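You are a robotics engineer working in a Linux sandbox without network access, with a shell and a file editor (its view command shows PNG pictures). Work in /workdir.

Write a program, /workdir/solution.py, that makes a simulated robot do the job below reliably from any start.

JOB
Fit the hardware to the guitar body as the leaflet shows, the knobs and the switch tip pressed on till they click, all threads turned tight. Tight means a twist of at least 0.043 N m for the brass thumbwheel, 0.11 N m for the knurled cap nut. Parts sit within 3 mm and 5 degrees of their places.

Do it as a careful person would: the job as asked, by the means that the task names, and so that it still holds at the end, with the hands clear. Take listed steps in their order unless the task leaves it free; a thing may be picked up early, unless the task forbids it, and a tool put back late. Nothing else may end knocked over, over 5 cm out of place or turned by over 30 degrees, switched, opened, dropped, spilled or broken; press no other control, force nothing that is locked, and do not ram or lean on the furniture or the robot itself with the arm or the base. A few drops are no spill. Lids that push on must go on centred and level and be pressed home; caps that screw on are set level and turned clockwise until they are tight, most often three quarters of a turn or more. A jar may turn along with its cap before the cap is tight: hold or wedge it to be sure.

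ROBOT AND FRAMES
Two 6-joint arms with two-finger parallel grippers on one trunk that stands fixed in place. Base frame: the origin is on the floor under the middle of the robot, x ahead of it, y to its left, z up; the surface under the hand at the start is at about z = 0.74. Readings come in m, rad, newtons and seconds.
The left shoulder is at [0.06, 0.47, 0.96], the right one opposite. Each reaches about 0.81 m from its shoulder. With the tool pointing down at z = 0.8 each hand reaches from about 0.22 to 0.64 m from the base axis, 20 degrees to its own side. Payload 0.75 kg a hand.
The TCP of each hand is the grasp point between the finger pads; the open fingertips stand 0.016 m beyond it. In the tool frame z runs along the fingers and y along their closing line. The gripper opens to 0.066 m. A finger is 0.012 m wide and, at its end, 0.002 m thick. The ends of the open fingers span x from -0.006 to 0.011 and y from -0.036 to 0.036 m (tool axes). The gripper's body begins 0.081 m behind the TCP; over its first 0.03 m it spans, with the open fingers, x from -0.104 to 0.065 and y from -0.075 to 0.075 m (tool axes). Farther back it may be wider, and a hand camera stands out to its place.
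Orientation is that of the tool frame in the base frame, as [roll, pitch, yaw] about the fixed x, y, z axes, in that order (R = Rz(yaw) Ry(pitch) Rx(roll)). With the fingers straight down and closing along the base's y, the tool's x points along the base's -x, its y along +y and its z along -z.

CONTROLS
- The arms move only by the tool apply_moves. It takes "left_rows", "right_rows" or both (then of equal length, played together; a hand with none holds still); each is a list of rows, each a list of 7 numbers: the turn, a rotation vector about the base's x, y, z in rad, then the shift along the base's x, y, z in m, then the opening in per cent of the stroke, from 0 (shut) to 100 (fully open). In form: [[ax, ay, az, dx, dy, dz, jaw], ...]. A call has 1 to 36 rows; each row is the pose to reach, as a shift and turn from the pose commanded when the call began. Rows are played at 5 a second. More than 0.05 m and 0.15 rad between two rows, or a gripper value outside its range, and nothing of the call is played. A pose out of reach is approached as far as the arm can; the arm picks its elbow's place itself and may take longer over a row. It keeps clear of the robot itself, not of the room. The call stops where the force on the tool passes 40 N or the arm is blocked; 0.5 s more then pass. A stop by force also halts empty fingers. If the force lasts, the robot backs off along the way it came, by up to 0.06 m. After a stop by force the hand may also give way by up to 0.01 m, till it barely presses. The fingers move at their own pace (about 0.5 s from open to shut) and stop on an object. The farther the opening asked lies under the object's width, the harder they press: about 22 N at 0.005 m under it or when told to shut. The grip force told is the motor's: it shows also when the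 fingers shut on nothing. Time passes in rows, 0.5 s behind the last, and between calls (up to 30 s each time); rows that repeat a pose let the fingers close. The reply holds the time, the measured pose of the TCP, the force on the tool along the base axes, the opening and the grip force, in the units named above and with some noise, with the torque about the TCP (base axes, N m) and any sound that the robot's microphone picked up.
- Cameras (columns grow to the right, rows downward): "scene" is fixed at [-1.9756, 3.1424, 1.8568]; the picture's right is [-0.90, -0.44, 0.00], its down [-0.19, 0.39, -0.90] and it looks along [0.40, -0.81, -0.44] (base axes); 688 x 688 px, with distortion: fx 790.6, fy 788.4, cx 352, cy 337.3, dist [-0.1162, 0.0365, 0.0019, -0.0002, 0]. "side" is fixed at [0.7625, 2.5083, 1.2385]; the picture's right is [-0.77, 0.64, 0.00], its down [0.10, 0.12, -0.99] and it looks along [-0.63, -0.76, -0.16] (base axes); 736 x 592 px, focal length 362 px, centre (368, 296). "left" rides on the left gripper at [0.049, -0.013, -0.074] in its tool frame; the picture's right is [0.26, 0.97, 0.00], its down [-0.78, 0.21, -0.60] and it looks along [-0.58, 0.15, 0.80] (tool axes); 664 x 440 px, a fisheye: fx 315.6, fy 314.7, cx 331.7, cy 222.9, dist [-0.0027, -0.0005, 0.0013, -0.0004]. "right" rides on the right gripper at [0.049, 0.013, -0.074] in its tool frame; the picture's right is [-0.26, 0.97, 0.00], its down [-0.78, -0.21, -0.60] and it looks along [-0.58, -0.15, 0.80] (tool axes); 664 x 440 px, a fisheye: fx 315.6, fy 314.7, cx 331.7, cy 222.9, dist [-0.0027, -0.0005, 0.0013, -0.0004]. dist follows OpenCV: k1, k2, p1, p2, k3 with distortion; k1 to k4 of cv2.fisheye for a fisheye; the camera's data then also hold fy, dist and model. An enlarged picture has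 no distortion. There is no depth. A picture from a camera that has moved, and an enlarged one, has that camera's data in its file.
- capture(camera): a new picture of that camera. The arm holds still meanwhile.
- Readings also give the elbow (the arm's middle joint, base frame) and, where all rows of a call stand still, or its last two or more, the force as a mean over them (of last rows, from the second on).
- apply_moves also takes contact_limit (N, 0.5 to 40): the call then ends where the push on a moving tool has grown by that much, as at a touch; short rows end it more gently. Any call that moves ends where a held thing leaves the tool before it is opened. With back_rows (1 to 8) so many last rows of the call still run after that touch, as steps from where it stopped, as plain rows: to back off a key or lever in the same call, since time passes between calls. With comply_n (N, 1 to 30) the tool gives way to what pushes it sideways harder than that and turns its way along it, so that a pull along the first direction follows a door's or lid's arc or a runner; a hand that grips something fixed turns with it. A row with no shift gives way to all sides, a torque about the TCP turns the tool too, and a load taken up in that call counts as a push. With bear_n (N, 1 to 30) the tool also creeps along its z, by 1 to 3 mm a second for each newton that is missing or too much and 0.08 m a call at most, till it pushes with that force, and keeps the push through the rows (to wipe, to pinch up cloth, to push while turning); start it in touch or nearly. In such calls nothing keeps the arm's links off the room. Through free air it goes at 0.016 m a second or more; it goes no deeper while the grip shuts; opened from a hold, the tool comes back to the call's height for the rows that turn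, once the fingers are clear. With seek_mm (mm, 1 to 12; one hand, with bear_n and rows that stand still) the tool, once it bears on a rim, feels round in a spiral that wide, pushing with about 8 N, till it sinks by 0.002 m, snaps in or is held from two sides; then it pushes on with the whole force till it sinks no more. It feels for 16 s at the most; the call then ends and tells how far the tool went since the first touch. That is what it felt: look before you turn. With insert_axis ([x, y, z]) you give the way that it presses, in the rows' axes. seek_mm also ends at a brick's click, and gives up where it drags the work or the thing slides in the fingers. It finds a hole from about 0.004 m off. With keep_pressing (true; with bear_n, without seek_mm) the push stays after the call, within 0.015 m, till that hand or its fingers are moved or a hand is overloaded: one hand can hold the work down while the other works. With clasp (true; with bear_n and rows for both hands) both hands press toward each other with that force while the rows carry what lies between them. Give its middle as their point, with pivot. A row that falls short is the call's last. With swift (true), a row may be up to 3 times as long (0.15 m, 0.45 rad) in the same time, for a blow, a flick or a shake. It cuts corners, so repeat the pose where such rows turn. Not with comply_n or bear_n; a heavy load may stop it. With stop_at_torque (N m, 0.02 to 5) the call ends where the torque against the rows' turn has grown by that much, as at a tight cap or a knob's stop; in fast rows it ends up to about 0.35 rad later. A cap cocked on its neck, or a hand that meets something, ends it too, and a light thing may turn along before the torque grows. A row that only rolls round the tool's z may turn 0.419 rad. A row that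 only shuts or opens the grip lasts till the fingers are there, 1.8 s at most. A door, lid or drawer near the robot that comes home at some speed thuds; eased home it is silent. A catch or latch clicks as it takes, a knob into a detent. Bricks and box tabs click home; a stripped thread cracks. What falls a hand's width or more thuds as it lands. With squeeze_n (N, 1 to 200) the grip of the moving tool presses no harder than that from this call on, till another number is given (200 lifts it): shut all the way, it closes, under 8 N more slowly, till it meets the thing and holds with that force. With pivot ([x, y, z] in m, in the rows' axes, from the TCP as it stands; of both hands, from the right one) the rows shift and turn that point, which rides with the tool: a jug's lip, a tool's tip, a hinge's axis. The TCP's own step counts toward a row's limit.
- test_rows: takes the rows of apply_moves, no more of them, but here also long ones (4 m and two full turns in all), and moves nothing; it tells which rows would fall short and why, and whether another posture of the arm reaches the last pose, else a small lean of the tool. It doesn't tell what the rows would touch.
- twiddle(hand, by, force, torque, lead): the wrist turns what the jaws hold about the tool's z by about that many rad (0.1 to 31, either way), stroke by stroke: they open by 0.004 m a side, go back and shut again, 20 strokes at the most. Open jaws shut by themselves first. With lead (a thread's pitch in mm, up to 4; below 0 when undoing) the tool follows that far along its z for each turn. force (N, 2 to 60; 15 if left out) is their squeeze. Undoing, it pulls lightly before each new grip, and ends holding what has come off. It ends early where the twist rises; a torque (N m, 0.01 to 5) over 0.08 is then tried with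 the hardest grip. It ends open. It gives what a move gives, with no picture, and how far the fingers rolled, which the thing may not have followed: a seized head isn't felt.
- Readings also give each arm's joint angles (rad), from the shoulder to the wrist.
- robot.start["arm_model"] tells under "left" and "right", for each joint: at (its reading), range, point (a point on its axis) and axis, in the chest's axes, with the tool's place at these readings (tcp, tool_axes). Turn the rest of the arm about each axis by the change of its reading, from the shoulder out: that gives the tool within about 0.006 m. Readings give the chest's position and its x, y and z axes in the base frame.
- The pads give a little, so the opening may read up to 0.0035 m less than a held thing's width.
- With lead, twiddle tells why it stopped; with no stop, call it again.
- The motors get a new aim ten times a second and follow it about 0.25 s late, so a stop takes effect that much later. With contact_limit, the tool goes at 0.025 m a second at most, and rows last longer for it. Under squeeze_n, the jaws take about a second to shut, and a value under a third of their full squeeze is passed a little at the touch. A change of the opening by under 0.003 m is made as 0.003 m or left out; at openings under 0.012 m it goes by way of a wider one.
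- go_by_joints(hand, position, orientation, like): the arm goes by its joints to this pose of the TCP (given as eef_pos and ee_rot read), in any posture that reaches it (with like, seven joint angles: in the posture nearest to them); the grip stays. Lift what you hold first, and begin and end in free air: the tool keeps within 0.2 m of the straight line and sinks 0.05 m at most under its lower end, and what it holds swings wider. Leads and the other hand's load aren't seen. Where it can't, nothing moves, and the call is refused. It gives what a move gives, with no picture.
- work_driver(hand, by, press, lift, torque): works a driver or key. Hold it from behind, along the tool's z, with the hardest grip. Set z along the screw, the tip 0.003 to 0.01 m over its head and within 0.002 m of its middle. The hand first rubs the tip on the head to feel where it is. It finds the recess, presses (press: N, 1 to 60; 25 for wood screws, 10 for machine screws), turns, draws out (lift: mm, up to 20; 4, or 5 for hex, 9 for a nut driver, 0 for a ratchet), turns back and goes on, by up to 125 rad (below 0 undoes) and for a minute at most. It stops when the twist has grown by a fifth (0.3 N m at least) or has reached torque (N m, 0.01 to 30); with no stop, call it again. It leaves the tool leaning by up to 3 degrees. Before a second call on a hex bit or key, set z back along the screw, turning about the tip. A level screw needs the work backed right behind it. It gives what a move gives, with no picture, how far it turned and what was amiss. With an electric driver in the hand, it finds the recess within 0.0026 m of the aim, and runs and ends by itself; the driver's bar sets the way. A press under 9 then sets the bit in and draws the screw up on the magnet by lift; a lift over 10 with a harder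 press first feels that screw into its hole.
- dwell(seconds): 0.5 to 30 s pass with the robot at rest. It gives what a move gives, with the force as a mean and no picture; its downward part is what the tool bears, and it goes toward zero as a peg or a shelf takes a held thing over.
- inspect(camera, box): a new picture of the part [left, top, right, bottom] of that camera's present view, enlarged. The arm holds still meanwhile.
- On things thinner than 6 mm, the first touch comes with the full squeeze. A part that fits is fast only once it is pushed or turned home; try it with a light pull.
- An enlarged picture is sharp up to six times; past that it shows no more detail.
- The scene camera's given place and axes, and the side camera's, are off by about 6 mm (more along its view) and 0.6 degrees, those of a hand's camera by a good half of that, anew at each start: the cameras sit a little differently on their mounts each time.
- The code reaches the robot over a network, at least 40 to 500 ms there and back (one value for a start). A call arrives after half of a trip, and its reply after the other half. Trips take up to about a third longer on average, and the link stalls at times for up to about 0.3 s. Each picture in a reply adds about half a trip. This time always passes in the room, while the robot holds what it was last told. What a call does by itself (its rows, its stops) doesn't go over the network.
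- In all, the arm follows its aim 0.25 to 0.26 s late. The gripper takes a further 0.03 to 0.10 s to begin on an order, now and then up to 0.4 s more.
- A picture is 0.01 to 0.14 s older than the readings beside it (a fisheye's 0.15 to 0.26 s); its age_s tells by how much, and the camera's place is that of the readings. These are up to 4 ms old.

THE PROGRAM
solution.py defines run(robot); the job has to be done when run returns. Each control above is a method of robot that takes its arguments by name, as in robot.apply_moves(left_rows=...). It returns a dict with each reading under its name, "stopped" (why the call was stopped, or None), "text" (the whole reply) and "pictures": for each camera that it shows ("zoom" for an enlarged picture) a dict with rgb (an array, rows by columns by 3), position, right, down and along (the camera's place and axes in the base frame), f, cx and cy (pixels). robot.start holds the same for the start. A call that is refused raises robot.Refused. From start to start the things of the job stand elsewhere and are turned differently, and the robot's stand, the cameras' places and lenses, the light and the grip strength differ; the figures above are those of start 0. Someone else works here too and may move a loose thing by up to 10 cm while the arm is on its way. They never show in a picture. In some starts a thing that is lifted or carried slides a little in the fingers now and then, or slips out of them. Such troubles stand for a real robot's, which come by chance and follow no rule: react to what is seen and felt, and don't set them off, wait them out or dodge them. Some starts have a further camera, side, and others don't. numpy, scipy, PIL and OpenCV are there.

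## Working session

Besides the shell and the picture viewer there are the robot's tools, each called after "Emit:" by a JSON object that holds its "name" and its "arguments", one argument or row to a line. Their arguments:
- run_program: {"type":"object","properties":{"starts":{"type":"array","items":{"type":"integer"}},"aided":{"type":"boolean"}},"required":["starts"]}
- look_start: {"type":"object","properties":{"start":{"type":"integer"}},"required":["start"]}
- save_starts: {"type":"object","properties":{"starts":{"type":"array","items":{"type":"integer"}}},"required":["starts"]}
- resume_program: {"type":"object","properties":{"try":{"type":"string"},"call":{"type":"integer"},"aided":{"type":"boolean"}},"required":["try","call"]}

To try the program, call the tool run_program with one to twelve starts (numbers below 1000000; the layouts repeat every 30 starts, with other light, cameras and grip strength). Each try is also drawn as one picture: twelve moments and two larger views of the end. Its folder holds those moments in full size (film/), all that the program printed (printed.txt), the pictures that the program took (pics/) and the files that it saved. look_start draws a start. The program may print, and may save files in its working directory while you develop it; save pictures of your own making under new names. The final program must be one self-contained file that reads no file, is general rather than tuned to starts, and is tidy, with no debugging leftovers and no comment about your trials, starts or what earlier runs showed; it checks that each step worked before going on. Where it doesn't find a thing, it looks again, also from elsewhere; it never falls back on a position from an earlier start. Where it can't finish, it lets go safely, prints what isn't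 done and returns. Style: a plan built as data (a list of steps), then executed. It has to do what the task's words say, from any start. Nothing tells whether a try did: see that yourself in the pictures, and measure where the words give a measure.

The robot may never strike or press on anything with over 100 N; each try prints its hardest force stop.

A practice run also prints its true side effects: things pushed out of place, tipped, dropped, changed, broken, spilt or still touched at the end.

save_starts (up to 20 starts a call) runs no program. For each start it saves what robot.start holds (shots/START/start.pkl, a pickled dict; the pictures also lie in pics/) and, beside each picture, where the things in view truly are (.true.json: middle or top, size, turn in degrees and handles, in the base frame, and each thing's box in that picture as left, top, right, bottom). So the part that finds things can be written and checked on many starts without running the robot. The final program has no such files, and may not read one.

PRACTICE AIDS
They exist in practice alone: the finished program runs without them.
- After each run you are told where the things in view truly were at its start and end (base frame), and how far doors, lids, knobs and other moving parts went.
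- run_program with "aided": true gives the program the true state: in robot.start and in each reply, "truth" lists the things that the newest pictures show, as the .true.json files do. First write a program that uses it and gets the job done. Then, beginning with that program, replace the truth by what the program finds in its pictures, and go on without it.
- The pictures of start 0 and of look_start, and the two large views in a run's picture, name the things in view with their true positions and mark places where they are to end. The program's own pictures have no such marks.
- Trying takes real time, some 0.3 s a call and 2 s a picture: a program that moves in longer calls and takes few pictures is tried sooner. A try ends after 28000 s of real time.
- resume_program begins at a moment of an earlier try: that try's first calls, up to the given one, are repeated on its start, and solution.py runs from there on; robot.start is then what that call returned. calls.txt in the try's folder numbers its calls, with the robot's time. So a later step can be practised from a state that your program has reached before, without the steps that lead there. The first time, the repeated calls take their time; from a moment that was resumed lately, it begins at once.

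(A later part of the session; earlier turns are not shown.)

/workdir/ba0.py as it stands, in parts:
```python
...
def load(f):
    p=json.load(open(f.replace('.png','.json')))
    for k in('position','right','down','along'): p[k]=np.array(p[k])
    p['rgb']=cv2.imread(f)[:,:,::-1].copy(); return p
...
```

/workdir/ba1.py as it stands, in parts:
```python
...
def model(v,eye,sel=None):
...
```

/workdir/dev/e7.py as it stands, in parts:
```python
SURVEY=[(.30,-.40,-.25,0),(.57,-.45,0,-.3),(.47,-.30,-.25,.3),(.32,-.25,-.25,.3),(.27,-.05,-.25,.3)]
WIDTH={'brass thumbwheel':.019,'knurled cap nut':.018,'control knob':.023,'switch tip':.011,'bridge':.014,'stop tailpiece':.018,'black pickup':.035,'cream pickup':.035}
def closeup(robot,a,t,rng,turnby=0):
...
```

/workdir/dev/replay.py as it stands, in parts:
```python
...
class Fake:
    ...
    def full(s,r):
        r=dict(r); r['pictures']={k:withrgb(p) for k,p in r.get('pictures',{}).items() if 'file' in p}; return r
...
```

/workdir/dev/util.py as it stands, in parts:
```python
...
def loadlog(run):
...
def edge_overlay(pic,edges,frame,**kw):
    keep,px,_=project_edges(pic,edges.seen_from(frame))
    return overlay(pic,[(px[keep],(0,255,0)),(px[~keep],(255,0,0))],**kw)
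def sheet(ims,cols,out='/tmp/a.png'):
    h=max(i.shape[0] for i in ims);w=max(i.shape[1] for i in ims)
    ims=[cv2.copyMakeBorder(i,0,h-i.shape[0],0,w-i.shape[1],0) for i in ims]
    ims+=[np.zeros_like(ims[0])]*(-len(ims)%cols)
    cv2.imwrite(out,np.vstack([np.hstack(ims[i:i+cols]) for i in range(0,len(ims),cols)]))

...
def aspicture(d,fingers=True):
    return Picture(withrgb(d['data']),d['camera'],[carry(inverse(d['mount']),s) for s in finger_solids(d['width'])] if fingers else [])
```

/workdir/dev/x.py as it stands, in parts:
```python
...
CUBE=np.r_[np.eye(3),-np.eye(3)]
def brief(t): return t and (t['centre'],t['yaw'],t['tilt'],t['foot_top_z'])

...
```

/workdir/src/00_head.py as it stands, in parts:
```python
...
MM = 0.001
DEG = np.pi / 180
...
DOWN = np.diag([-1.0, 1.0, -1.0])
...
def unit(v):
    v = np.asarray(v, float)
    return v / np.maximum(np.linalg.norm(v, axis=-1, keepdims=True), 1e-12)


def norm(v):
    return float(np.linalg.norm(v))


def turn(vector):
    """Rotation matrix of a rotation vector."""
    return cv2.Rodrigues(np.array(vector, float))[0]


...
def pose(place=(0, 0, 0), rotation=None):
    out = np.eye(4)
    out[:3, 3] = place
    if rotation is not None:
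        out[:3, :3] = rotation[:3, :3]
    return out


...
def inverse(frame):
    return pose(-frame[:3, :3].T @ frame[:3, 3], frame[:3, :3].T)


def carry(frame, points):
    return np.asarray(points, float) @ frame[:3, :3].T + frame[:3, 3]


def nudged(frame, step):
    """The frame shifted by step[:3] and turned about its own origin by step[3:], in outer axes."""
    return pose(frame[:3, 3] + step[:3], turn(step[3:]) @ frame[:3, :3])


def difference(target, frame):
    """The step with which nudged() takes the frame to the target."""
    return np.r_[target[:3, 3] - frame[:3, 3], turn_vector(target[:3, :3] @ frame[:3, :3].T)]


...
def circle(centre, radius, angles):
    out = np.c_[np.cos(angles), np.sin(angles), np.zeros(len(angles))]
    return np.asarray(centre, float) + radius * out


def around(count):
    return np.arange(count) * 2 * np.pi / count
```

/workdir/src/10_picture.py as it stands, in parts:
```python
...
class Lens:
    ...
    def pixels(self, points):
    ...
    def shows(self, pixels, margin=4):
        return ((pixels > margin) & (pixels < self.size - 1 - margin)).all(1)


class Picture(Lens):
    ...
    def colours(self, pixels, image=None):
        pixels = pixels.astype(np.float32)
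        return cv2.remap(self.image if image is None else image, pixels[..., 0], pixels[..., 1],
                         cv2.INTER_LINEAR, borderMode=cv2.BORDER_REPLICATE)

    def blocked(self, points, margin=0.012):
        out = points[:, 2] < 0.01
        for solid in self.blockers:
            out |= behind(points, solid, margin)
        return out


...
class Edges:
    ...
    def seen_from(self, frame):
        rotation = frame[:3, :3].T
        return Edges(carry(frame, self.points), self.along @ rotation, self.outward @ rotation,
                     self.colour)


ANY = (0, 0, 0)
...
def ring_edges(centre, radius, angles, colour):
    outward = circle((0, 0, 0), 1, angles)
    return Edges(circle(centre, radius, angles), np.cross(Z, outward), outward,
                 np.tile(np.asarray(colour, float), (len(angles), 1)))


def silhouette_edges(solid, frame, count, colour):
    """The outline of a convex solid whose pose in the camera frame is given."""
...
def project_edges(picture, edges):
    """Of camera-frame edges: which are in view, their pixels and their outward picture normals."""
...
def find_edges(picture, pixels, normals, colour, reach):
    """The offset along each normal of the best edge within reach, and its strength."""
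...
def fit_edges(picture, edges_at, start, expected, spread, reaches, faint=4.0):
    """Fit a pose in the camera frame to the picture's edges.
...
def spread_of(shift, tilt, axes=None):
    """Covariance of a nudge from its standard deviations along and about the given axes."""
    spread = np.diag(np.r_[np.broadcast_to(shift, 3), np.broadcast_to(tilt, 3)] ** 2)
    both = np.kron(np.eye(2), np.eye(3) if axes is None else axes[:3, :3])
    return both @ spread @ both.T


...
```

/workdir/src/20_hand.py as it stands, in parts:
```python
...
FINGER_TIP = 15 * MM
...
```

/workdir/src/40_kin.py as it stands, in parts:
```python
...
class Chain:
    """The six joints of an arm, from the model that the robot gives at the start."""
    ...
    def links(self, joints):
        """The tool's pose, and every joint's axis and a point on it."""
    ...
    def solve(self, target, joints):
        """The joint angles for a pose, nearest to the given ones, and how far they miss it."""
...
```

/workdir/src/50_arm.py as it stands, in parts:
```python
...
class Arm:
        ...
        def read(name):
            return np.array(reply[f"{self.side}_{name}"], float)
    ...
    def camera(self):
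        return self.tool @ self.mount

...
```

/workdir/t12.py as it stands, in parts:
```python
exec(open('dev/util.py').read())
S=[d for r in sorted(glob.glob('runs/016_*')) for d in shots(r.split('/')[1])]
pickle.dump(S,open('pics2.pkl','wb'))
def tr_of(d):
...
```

View /tmp/a.png

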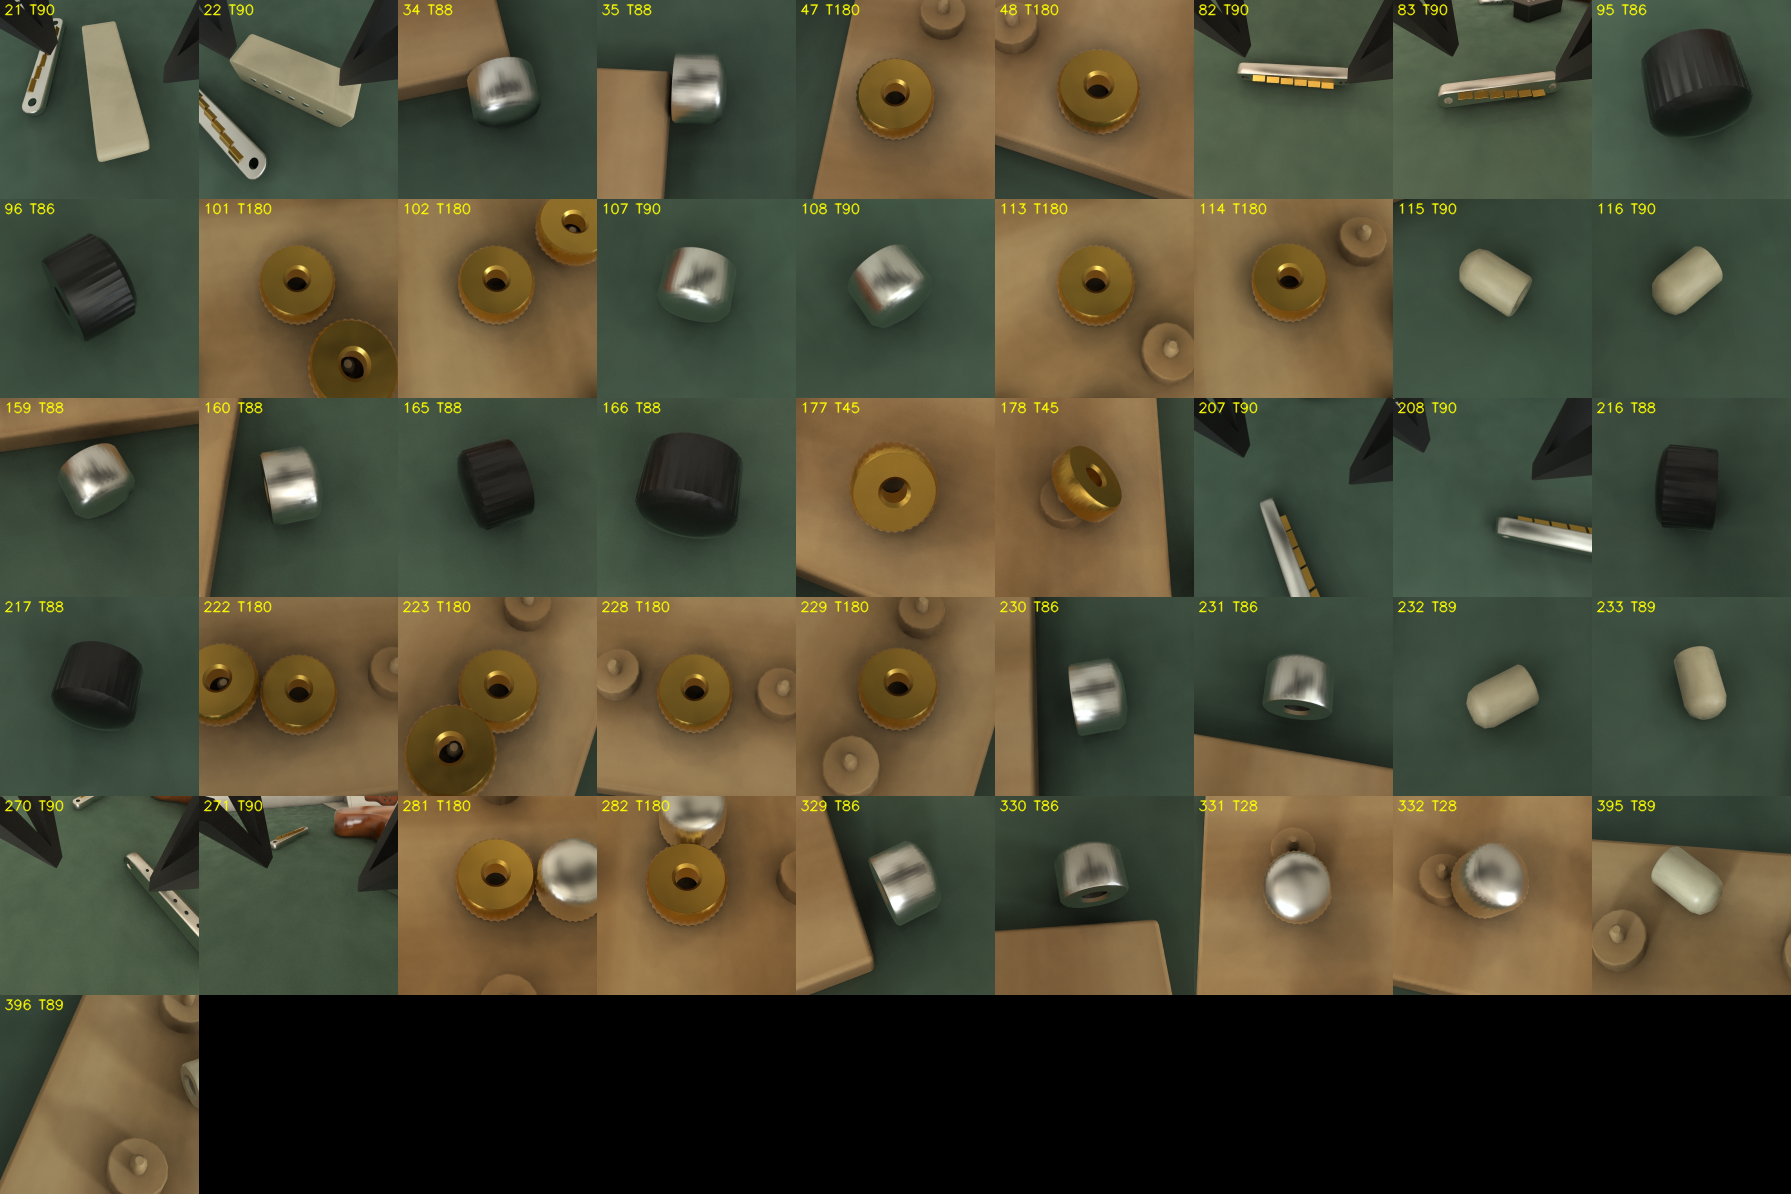

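```bash
cd /workdir && cat > t13.py <<'E'
exec(open('dev/util.py').read())
from scipy.optimize import least_squares
S=pickle.load(open('pics2.pkl','rb'))
def tr_of(d):
    T=[t for t in d['truth'] if t['name']==d['tag'][1]]
    return min(T,key=lambda t:norm(np.array(t['centre'])-d['tag'][2])) if T else None
def lathe(*prof): return np.vstack([circle(Z*z,r,around(32)) for r,z in prof])*MM
def slab(hx,hy,cr,*levels):
    return np.vstack([circle((sx*(hx-cr),sy*(hy-cr),z),cr-ins,np.arctan2(sy,sx)+np.linspace(-1,1,5)*np.pi/4) for ins,z in levels for sx in(1,-1) for sy in(1,-1)])*MM
M={
'control knob':([11.3,11.3,13.5,9.5,16,5,17],lambda p:(lathe((p[0],0),(p[1],p[2]),(p[3],p[4]),(p[5],p[6])),[((0,0,0),3.3,-1)])),
'knurled cap nut':([8.85,8.85,10,7.5,12.4,4,13.4],lambda p:(lathe((p[0],0),(p[1],p[2]),(p[3],p[4]),(p[5],p[6])),[((0,0,0),3.3,-1)])),
'switch tip':([5,5.5,12,4.6,15,2,17],lambda p:(lathe((p[0],0),(p[1],p[2]),(p[3],p[4]),(p[5],p[6])),[((0,0,0),2.3,-1)])),
'brass thumbwheel':([9.35,8.8,.6,7,3.4],lambda p:(lathe((p[1],0),(p[0],p[2]),(p[0],p[3]-p[2]),(p[1],p[3])),[((0,0,p[3]),p[4],1),((0,0,p[3]),p[1],1)])),
'bridge':([44,7,8,.8,9,2.9],lambda p:(slab(p[0],p[1],p[1]-.01,(0,0),(0,p[2]),(p[3],p[4])),[((s*37,0,p[4]),p[5],1) for s in(1,-1)])),
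'stop tailpiece':([51,9,10,.8,11,3.4],lambda p:(slab(p[0],p[1],p[1]-.01,(0,0),(0,p[2]),(p[3],p[4])),[((s*41,0,p[4]),p[5],1) for s in(1,-1)])),
'black pickup':([43,17.5,4,24,1,25,10.4,2.3,25.6],lambda p:(slab(p[0],p[1],p[2],(0,0),(0,p[3]),(p[4],p[5])),[((s*p[6],0,p[8]),p[7],1) for s in np.arange(6)-2.5])),
}
M['cream pickup']=M['black pickup']
def edges_for(model):
    solid,rings=model
    def f(frame):
        e=silhouette_edges(solid,frame,60,ANY); eye=inverse(frame)[:3,3]
        for c,r,s in rings:
            c=np.array(c)*MM
            if s*unit(eye-c)[2]>.25: e+=ring_edges(c,r*MM,around(10 if r<5 else 20),ANY)
        return e
    return f
def rest(solid,xy,R,z):
    w=solid@R.T; return pose([xy[0]-(w[:,0].max()+w[:,0].min())/2,xy[1]-(w[:,1].max()+w[:,1].min())/2,z-w[:,2].min()],R)
def locate(pic,model,t):
    ed=edges_for(model); Ci=inverse(pic.camera); best=None; z=np.clip(t['foot_top_z'][0],.74,1) if t['tilt']<5 else t['centre'][2]-t['size'][0]/2
    Rs=[turn(Z*np.radians(t['yaw']+90))] if t['tilt']<5 else [turn(Z*a)@turn(Y*np.pi/2) for a in around(12)]
    for R in Rs:
        W=rest(model[0],t['centre'],R,z); g=Ci@W
        sp=spread_of([3*MM,3*MM,.6*MM],np.array([.3,.3,3] if t['tilt']<5 else [3,3,15])*DEG,Ci)
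        f=fit_edges(pic,ed,g,g,sp,(6,4,3,2,1.5,1),faint=2)
        if best is None or f.share>best[0].share: best=(f,g,sp)
    return best
ims=[]
for name in sys.argv[1:]:
    p0,mk=M[name]; p=np.array(p0,float)
    D=[(aspicture(d),tr_of(d)) for d in S if d['tag'] and d['tag'][0]=='close' and d['tag'][1]==name and tr_of(d) and (tr_of(d)['tilt']<5 or (80<tr_of(d)['tilt']<95 and len(p0)==7))]
    for it in range(3):
        obs=[]
        for pic,t in D:
            f,g,sp=locate(pic,mk(p),t)
            if f.share<.6: continue
            e=edges_for(mk(p))(f.frame); keep,px,nr=project_edges(pic,e.seen_from(f.frame))
            off,st=find_edges(pic,px,nr,e.colour,1.5*pic.zoom); obs.append((pic,f,g,sp,px+off[:,None]*nr,nr,keep*np.clip(st/2-.5,0,1)))
        H=np.eye(len(p))/1.**2; b=H@(p-p0); rs=[]
        for pic,f,g,sp,found,nr,w in obs:
            def res(pp,step):
                F=nudged(f.frame,step); e=edges_for(mk(pp))(f.frame)
                return ((pic.pixels(carry(F,e.points))-found)*nr).sum(1)
            r=res(p,np.zeros(6)); Jx=np.array([res(p,1e-6*e)-r for e in np.eye(6)]).T/1e-6; Jp=np.array([res(p+.02*e,np.zeros(6))-r for e in np.eye(len(p))]).T/.02
            s=.35*pic.zoom; W=w/(1+(r/s)**2)/s**2; P=np.linalg.inv(sp)
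            Hxx=Jx.T@(Jx*W[:,None])+P; Hxp=Jx.T@(Jp*W[:,None]); bx=Jx.T@(W*r)+P@difference(f.frame,g)
            H+=Jp.T@(Jp*W[:,None])-Hxp.T@np.linalg.solve(Hxx,Hxp); b+=Jp.T@(W*r)-Hxp.T@np.linalg.solve(Hxx,bx); rs.append(np.median(abs(r[w>0]))/pic.zoom)
        p=p-np.linalg.solve(H,b)
        print(name,len(obs),len(D),p.round(2),'res %.2f share %.2f'%(np.mean(rs),np.mean([o[1].share for o in obs])),'dz',np.mean([(o[0].camera@o[1].frame)[2,3]-(o[0].camera@o[2])[2,3] for o in obs]).round(5))
    for o in obs[::max(1,len(obs)//5)][:5]: ims.append(edge_overlay(o[0],edges_for(mk(p))(o[1].frame),o[1].frame,sc=.5,rad=20))
sheet(ims,5)
E
time python3 t13.py 'control knob' 'knurled cap nut' 'switch tip' 'brass thumbwheel'
```

```text
control knob 19 24 [11.35 11.38 13.57  9.83 15.67  5.76 16.65] res 0.21 share 0.84 dz 0.00055
control knob 19 24 [11.36 11.4  13.6  10.01 15.45  5.49 16.58] res 0.21 share 0.86 dz 0.00018
control knob 19 24 [11.36 11.42 13.6  10.24 15.18  6.22 16.23] res 0.21 share 0.85 dz 4e-05
knurled cap nut 19 24 [ 8.94  8.82  9.76  7.78 11.68  3.94 13.01] res 0.26 share 0.77 dz -8e-05
knurled cap nut 21 24 [ 8.99  8.82  9.67  7.89 11.42  3.69 12.92] res 0.24 share 0.79 dz 0.0001
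knurled cap nut 20 24 [ 9.02  8.8   9.65  8.   11.16  3.73 12.72] res 0.25 share 0.80 dz 3e-05
switch tip 7 10 [ 5.13  5.57 12.31  4.77 15.08  2.14 17.02] res 0.19 share 0.83 dz 0.00089
switch tip 8 10 [ 5.3   5.61 12.54  4.82 15.07  2.56 16.75] res 0.16 share 0.87 dz 0.00052
switch tip 8 10 [ 5.49  5.59 12.64  4.78 15.    2.79 16.51] res 0.13 share 0.90 dz 0.0004
brass thumbwheel 20 21 [9.48 9.03 0.66 7.54 3.54] res 0.32 share 0.69 dz 0.00216
brass thumbwheel 19 21 [9.56 9.12 0.84 7.9  3.63] res 0.24 share 0.84 dz 0.00092
brass thumbwheel 19 21 [9.6  9.13 0.98 8.   3.65] res 0.18 share 0.84 dz 0.0002
real	0m44.607s
user	0m42.567s
sys	0m0.683s
```

View /tmp/a.png

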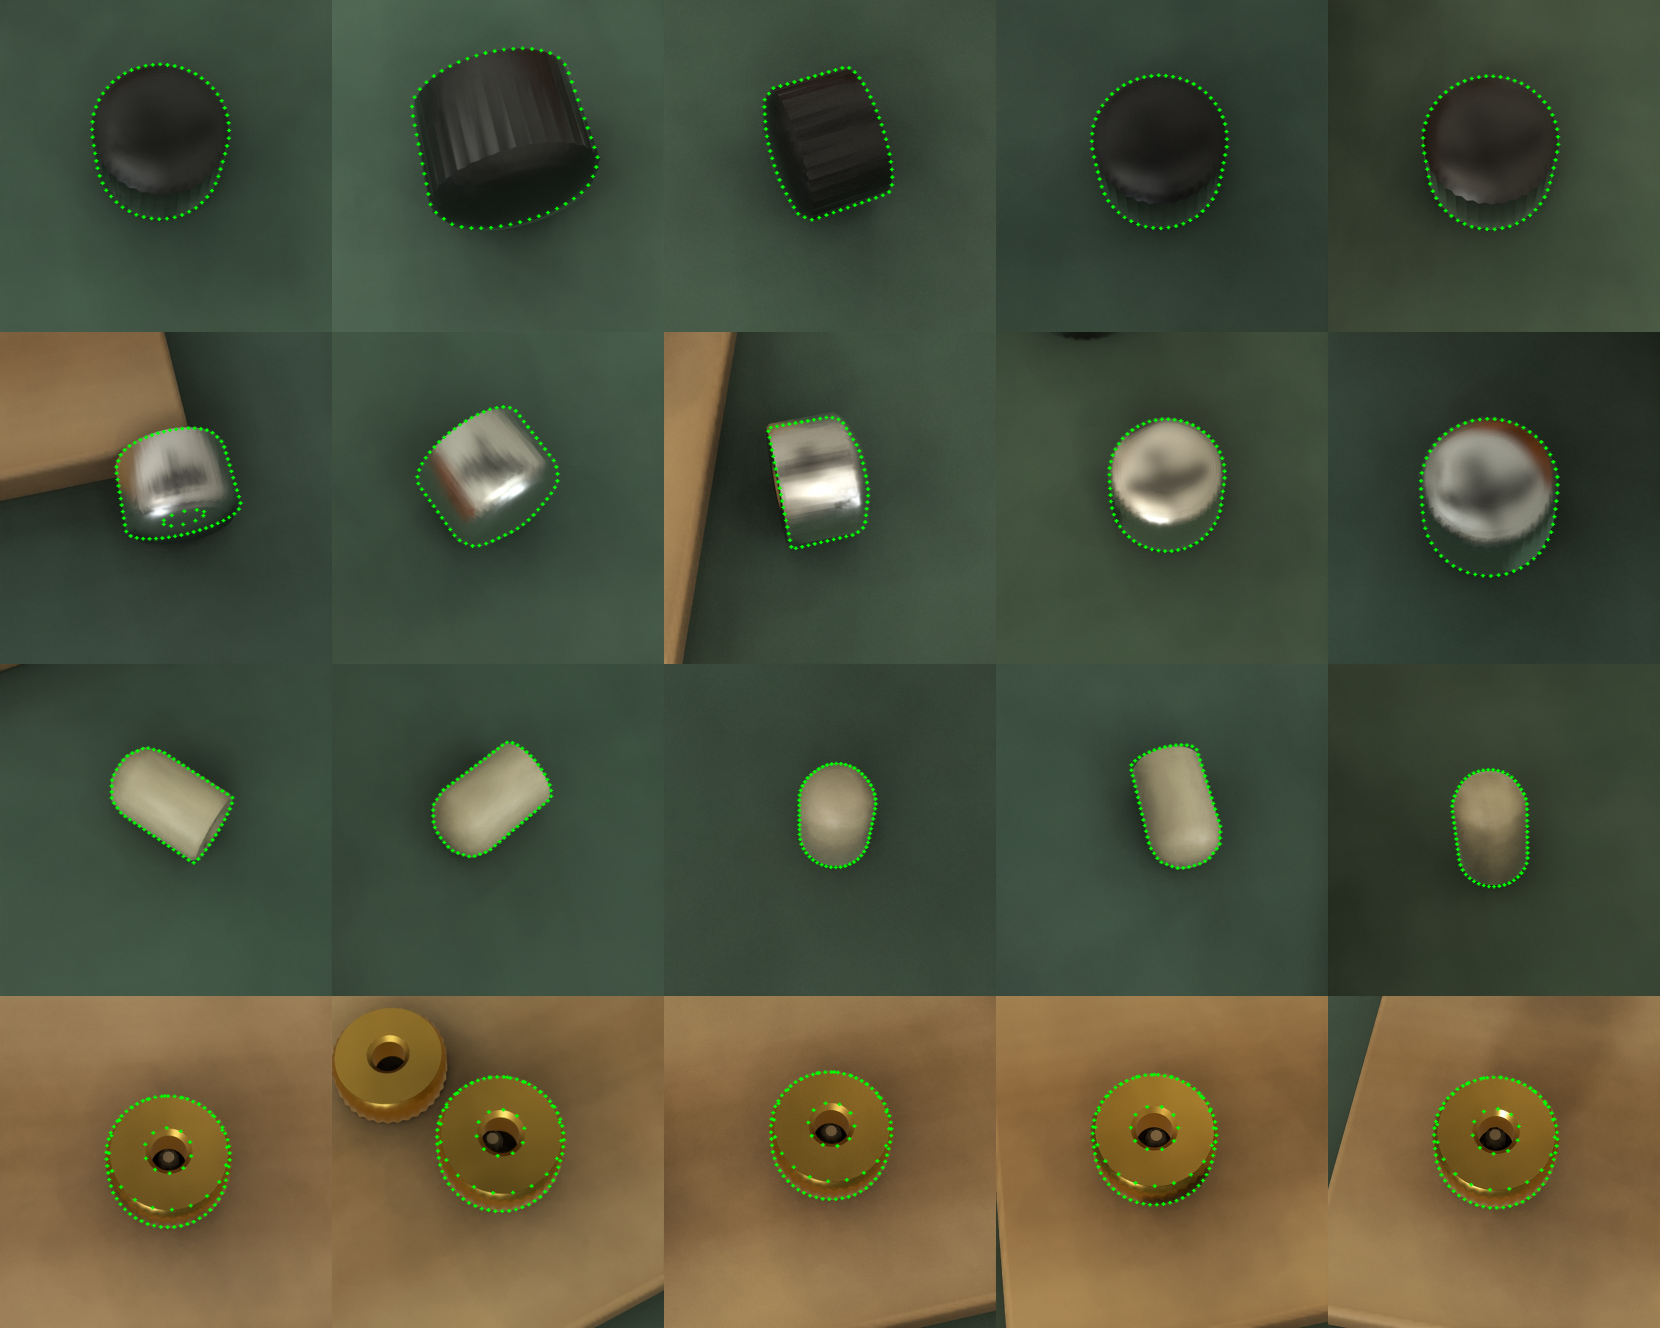

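```bash
cd /workdir && time python3 t13.py bridge 'stop tailpiece' 'black pickup' 'cream pickup'
```

```text
bridge 7 9 [43.95  6.9   8.38  0.38  8.93  2.81] res 0.19 share 0.83 dz 9e-05
bridge 7 9 [44.01  6.87  8.51  0.42  9.01  2.78] res 0.11 share 0.89 dz 0.00041
bridge 7 9 [44.08  6.88  8.49  0.8   9.03  2.78] res 0.10 share 0.90 dz 0.00039
stop tailpiece 4 9 [50.91  8.78 10.76  1.14 11.57  3.3 ] res 0.36 share 0.78 dz -0.0002
stop tailpiece 4 9 [50.92  8.73 10.93  0.8  11.69  3.28] res 0.13 share 0.87 dz -0.0004
stop tailpiece 4 9 [50.93  8.72 10.98  0.8  11.72  3.28] res 0.12 share 0.87 dz -0.00042
black pickup 7 11 [42.83 17.37  4.12 23.95  1.   25.   10.36  2.38 25.26] res 0.22 share 0.69 dz -0.00063
black pickup 10 11 [42.8  17.34  4.24 23.99  1.   25.   10.33  2.46 25.32] res 0.20 share 0.72 dz -5e-05
black pickup 10 11 [42.73 17.27  4.35 24.25  1.   25.   10.28  2.55 25.67] res 0.18 share 0.76 dz 3e-05
cream pickup 9 9 [43.2  17.56  4.53 23.9   1.13 25.43 10.35  2.34 25.53] res 0.16 share 0.79 dz 0.00013
cream pickup 9 9 [43.33 17.59  4.94 23.85  1.12 25.42 10.31  2.35 25.67] res 0.11 share 0.92 dz 5e-05
cream pickup 9 9 [43.4  17.61  5.05 23.73  0.93 25.08 10.31  2.36 25.58] res 0.06 share 0.95 dz -2e-05
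real	0m10.768s
user	0m10.640s
sys	0m0.283s
```

View /tmp/a.png

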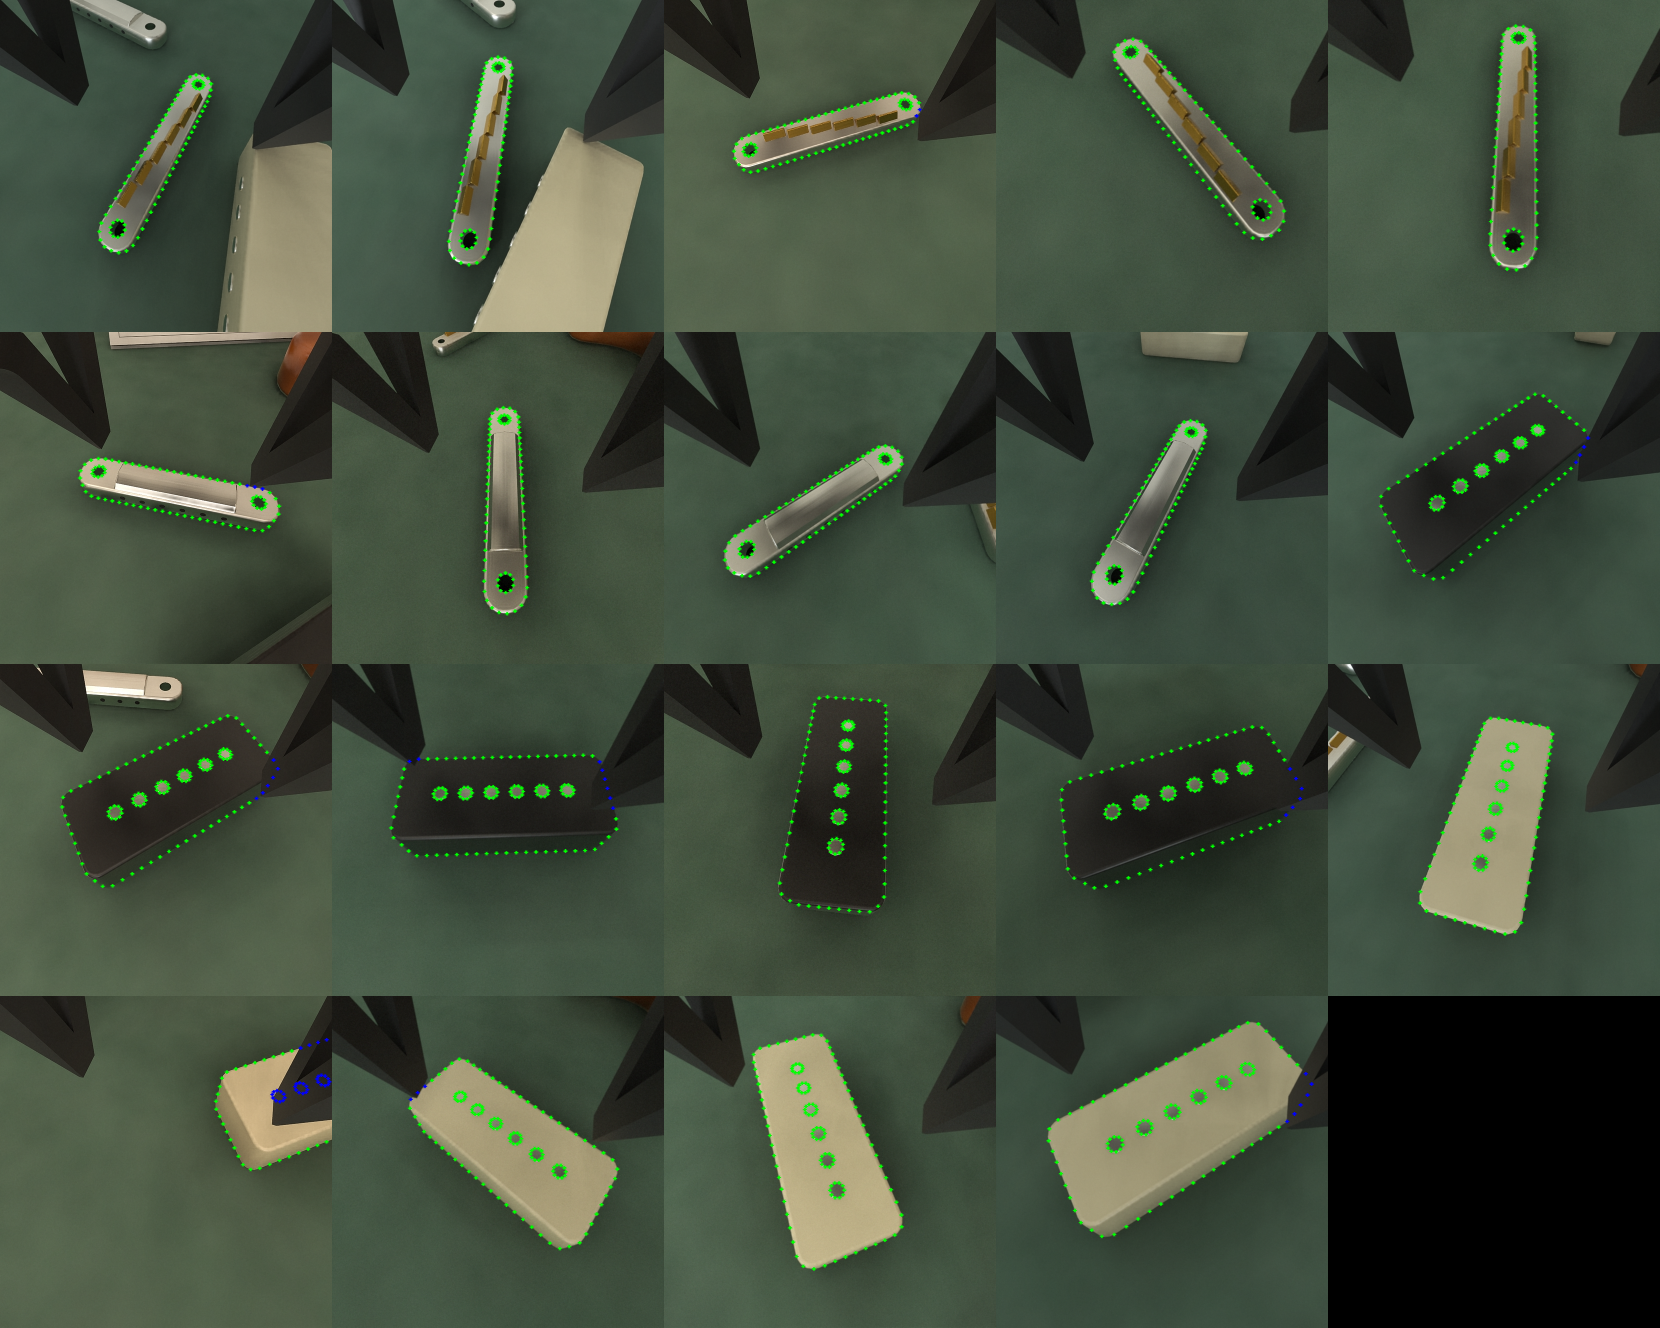

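```bash
cd /workdir && cat > t14.py <<'E'
exec(open('dev/util.py').read())
import matplotlib
E
python3 t14.py 2>&1 | tail -1; cat > t14.py <<'E'
exec(open('dev/util.py').read())
S=pickle.load(open('pics2.pkl','rb'))
def feat(rgb):
    l=np.log(rgb+4); return np.stack([l[...,1],l[...,0]-l[...,1],l[...,2]-l[...,1]],-1)
out={}
def add(run,name,f): out.setdefault(name,{}).setdefault(run,[]).append(f)
for d in S:
    if d['tag']!=('survey',): continue
    p=aspicture(d); Ci=inverse(p.camera); im=cv2.GaussianBlur(p.image,(0,0),.7)
    def sample(W):
        c=carry(Ci,W); px=p.pixels(c); ok=p.shows(px)&~p.blocked(c,.03)
        return feat(p.colours(px[ok][None],im)[0]) if ok.any() else np.zeros((0,3))
    gx,gy=np.meshgrid(np.arange(.22,.8,.01),np.r_[np.arange(-.55,-.25,.01),np.arange(.22,.55,.01)]); f=sample(np.c_[gx.ravel(),gy.ravel(),np.full(gx.size,.74)])
    ref=np.median(f,0); add(d['run'],'cloth abs',ref[None]); add(d['run'],'cloth',f-ref)
    for t in d['truth']:
        c=np.array(t['centre']); c[2]=t['foot_top_z'][1]; n=t['name']; R=turn(Z*np.radians(t['yaw']))
        if n=='guitar body': c[2]=.782; W=c+np.array([[x,y,0] for x in np.arange(-.11,.11,.01) for y in(-.16,-.15,.05,.14) if abs(x)>.06 and abs(x)<.09])
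        elif n=='peg board': c[2]=.75; W=c+np.array([[x,y,0] for x in np.arange(-.06,.06,.007) for y in np.arange(-.05,.05,.007)])@R.T
        elif 'pickup' in n and n!='pickup cover': W=c+np.array([[x,y,0] for x in(-.01,.01) for y in np.arange(-.03,.03,.005)])@R.T
        elif n in('bridge','stop tailpiece'): W=c-Z*.003+np.array([[x,y,0] for x in(-.004,0,.004) for y in np.arange(-.03,.03,.005)])@R.T
        elif n=='brass thumbwheel': W=circle(c,.006,around(12))
        elif n in('knurled cap nut','control knob'): W=np.vstack([circle(c-Z*.002,r,around(12)) for r in(.002,.005)])
        elif n=='switch tip': W=circle(c-Z*.005,.002,around(12))
        else: continue
        add(d['run'],n,sample(W)-ref)
for n,runs in out.items():
    print(n)
    A=np.vstack([np.vstack(v) for v in runs.values()])
    print('   5/25/50/75/95:',*[np.percentile(A[:,k],[5,25,50,75,95]).round(2) for k in range(3)])
    print('   medians per run',*[np.array([np.median(np.vstack(v)[:,k]) for v in runs.values()]).round(2) for k in range(3)])
E
python3 t14.py
```

```text
ModuleNotFoundError: No module named 'matplotlib'
cloth abs
   5/25/50/75/95: [4.47 4.55 4.6  4.65 4.71] [-0.26 -0.24 -0.23 -0.2  -0.18] [-0.27 -0.23 -0.21 -0.19 -0.18]
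   medians per run [4.59 4.66 4.65 4.57 4.59 4.55 4.54] [-0.23 -0.24 -0.21 -0.23 -0.19 -0.2  -0.26] [-0.18 -0.21 -0.21 -0.2  -0.26 -0.23 -0.18]
cloth
   5/25/50/75/95: [-0.22 -0.05  0.    0.04  0.29] [-0.02 -0.01  0.    0.01  0.41] [-0.18 -0.01  0.    0.01  0.02]
   medians per run [0. 0. 0. 0. 0. 0. 0.] [0. 0. 0. 0. 0. 0. 0.] [0. 0. 0. 0. 0. 0. 0.]
cream pickup
   5/25/50/75/95: [0.59 0.63 0.66 0.71 0.76] [0.26 0.28 0.28 0.29 0.3 ] [-0.02 -0.02 -0.01 -0.01  0.01]
   medians per run [0.67 0.64 0.64 0.62 0.63 0.75 0.68] [0.29 0.28 0.29 0.29 0.28 0.27 0.29] [-0.02 -0.02 -0.02 -0.02 -0.01  0.   -0.02]
black pickup
   5/25/50/75/95: [-0.73 -0.64 -0.55 -0.48 -0.37] [0.23 0.24 0.25 0.26 0.27] [0.1  0.12 0.13 0.13 0.14]
   medians per run [-0.45 -0.61 -0.5  -0.63 -0.61 -0.68 -0.52] [0.24 0.25 0.25 0.25 0.25 0.25 0.25] [0.13 0.12 0.13 0.12 0.13 0.12 0.13]
bridge
   5/25/50/75/95: [-0.19  0.12  0.31  0.48  0.61] [0.21 0.25 0.28 0.32 0.37] [-0.21 -0.06  0.04  0.09  0.12]
   medians per run [0.41 0.44 0.21 0.32 0.22 0.38 0.31] [0.29 0.27 0.28 0.28 0.29 0.27 0.28] [0.04 0.04 0.05 0.05 0.01 0.06 0.02]
stop tailpiece
   5/25/50/75/95: [0.4  0.52 0.6  0.66 0.73] [0.22 0.24 0.24 0.25 0.26] [0.09 0.1  0.11 0.11 0.14]
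   medians per run [0.66 0.52 0.55 0.57 0.63 0.62 0.61] [0.24 0.24 0.24 0.24 0.24 0.25 0.25] [0.11 0.1  0.11 0.1  0.12 0.11 0.1 ]
knurled cap nut
   5/25/50/75/95: [0.21 0.54 0.61 0.66 0.73] [0.2  0.24 0.25 0.25 0.28] [0.03 0.1  0.11 0.11 0.13]
   medians per run [0.63 0.61 0.56 0.62 0.67 0.6  0.57] [0.24 0.24 0.25 0.24 0.24 0.25 0.27] [0.1  0.11 0.11 0.11 0.12 0.1  0.09]
control knob
   5/25/50/75/95: [-0.68 -0.63 -0.59 -0.56 -0.48] [0.21 0.24 0.25 0.25 0.27] [0.1  0.12 0.13 0.13 0.15]
   medians per run [-0.59 -0.59 -0.59 -0.61 -0.57 -0.59 -0.62] [0.25 0.24 0.24 0.23 0.25 0.25 0.25] [0.12 0.13 0.13 0.12 0.12 0.13 0.13]
peg board
   5/25/50/75/95: [0.03 0.21 0.31 0.4  0.46] [0.4  0.42 0.44 0.46 0.49] [-0.42 -0.24 -0.21 -0.19 -0.17]
   medians per run [0.34 0.29 0.33 0.34 0.28 0.34 0.24] [0.44 0.44 0.43 0.44 0.44 0.43 0.46] [-0.21 -0.21 -0.21 -0.21 -0.21 -0.2  -0.21]
guitar body
   5/25/50/75/95: [-0.15 -0.06  0.03  0.09  0.16] [0.61 0.64 0.66 0.68 0.73] [-0.26 -0.19 -0.15 -0.1  -0.05]
   medians per run [ 0.04  0.    0.   -0.03  0.03  0.06  0.04] [0.65 0.67 0.67 0.67 0.64 0.65 0.67] [-0.13 -0.16 -0.16 -0.16 -0.15 -0.12 -0.13]
brass thumbwheel
   5/25/50/75/95: [0.01 0.23 0.31 0.4  0.46] [0.44 0.45 0.46 0.47 0.5 ] [-0.7  -0.66 -0.63 -0.59 -0.49]
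   medians per run [0.39 0.3  0.21 0.35 0.35 0.36 0.24] [0.45 0.45 0.46 0.45 0.45 0.46 0.49] [-0.6  -0.64 -0.64 -0.59 -0.64 -0.63 -0.66]
switch tip
   5/25/50/75/95: [0.09 0.52 0.62 0.71 0.86] [0.17 0.25 0.27 0.28 0.29] [-0.03 -0.01  0.01  0.02  0.04]
   medians per run [0.5  0.7  0.59 0.57 0.55 0.72 0.79] [0.24 0.28 0.27 0.27 0.27 0.25 0.29] [ 0.01  0.01  0.01 -0.01  0.01  0.04  0.01]
```

```bash
cd /workdir && cat > t15.py <<'E'
exec(open('dev/util.py').read())
def lean(p,th,az): return pose(p,turn(Z*az)@turn(-Y*th)@DOWN)
sh=np.array([.06,.47,.96]); allT={}
for s in range(30):
    T={}
    for f in glob.glob(f'shots/{s}/pics/*.true.json'):
        for t in json.load(open(f))['things']: T[(t['name'],tuple(t['centre']))]=t
    allT[s]=list(T.values()); o=[]
    for t in T.values():
        n=t['name']; c=np.array(t['centre'])
        if n in('bridge','stop tailpiece','black pickup','cream pickup'):
            yaw=np.radians(t['yaw']+90); c[2]=.743 if 'pick' not in n else .755
            def dist(th,off,mis=0,roll=0):
                best=9
                for az in(yaw,yaw+np.pi):
                  for m in(mis,-mis):
                    for r in(roll,-roll):
                        g=lean(c-off*np.array([np.cos(az),np.sin(az),0]),th*DEG,az+m*DEG)@pose(rotation=turn(X*r*DEG))@pose([-.004,0,-FINGER_TIP])
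                        best=min(best,norm(carry(g,-.2*Z)-sh))
                return best
            opts=[(th,.008) for th in(0,10,20,30,40,48)]+[(48,.02),(48,.03),(48,.03,15),(48,.03,15,10),(48,.03,30,10),(48,.03,30,18),(48,.03,45,18)]
            for op in opts:
                if dist(*op)<.603: break
            else: op=('NO',round(dist(*op),3))
            if op[0]=='NO' or op[0]>30: o.append((n[:6],op))
        elif n in('knurled cap nut','control knob','switch tip','brass thumbwheel'):
            d=c*[1,-1,1]-sh; c=c*[1,-1,1]; c[2]=t['foot_top_z'][0]+.003
            for th in(0,10,20,30,40,45,50,55):
                g=lean(c,th*DEG,np.arctan2(d[1],d[0]))@pose([-.004,0,-FINGER_TIP])
                if norm(carry(g,-.2*Z)-sh)<.603: break
            if th>30: o.append((n[:7],th))
    print(s,o)
pickle.dump(allT,open('layouts.pkl','wb'))
L=loadlog('013_start60'); S=L[0][2]
ch=Chain(S['arm_model']['left'],pose(S['chest position'],np.transpose(S['chest axes'])))
for q3 in(.035,.2,.3,.4,.6,.8): print(q3,norm(ch.links(np.array([0,.5,q3,0,1,0]))[2][4]-ch.shoulder))
E
python3 t15.py
```

```text
0 []
1 []
2 [('stop t', (40, 0.008))]
3 [('control', 40)]
4 []
5 []
6 []
7 [('stop t', (48, 0.03, 15))]
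8 [('stop t', (48, 0.03, 15))]
9 []
10 []
11 []
12 [('control', 40)]
13 [('bridge', (48, 0.03, 15, 10))]
14 []
15 []
16 []
17 []
18 []
19 []
20 [('control', 40)]
21 []
22 []
23 []
24 []
25 []
26 [('bridge', (48, 0.03, 30, 10))]
27 []
28 []
29 [('stop t', (48, 0.03, 15, 10))]
0.035 0.603934733000357
0.2 0.6058867390724886
0.3 0.6050637791977165
0.4 0.60272861650549
0.6 0.5935488022974967
0.8 0.5784390453290694
```

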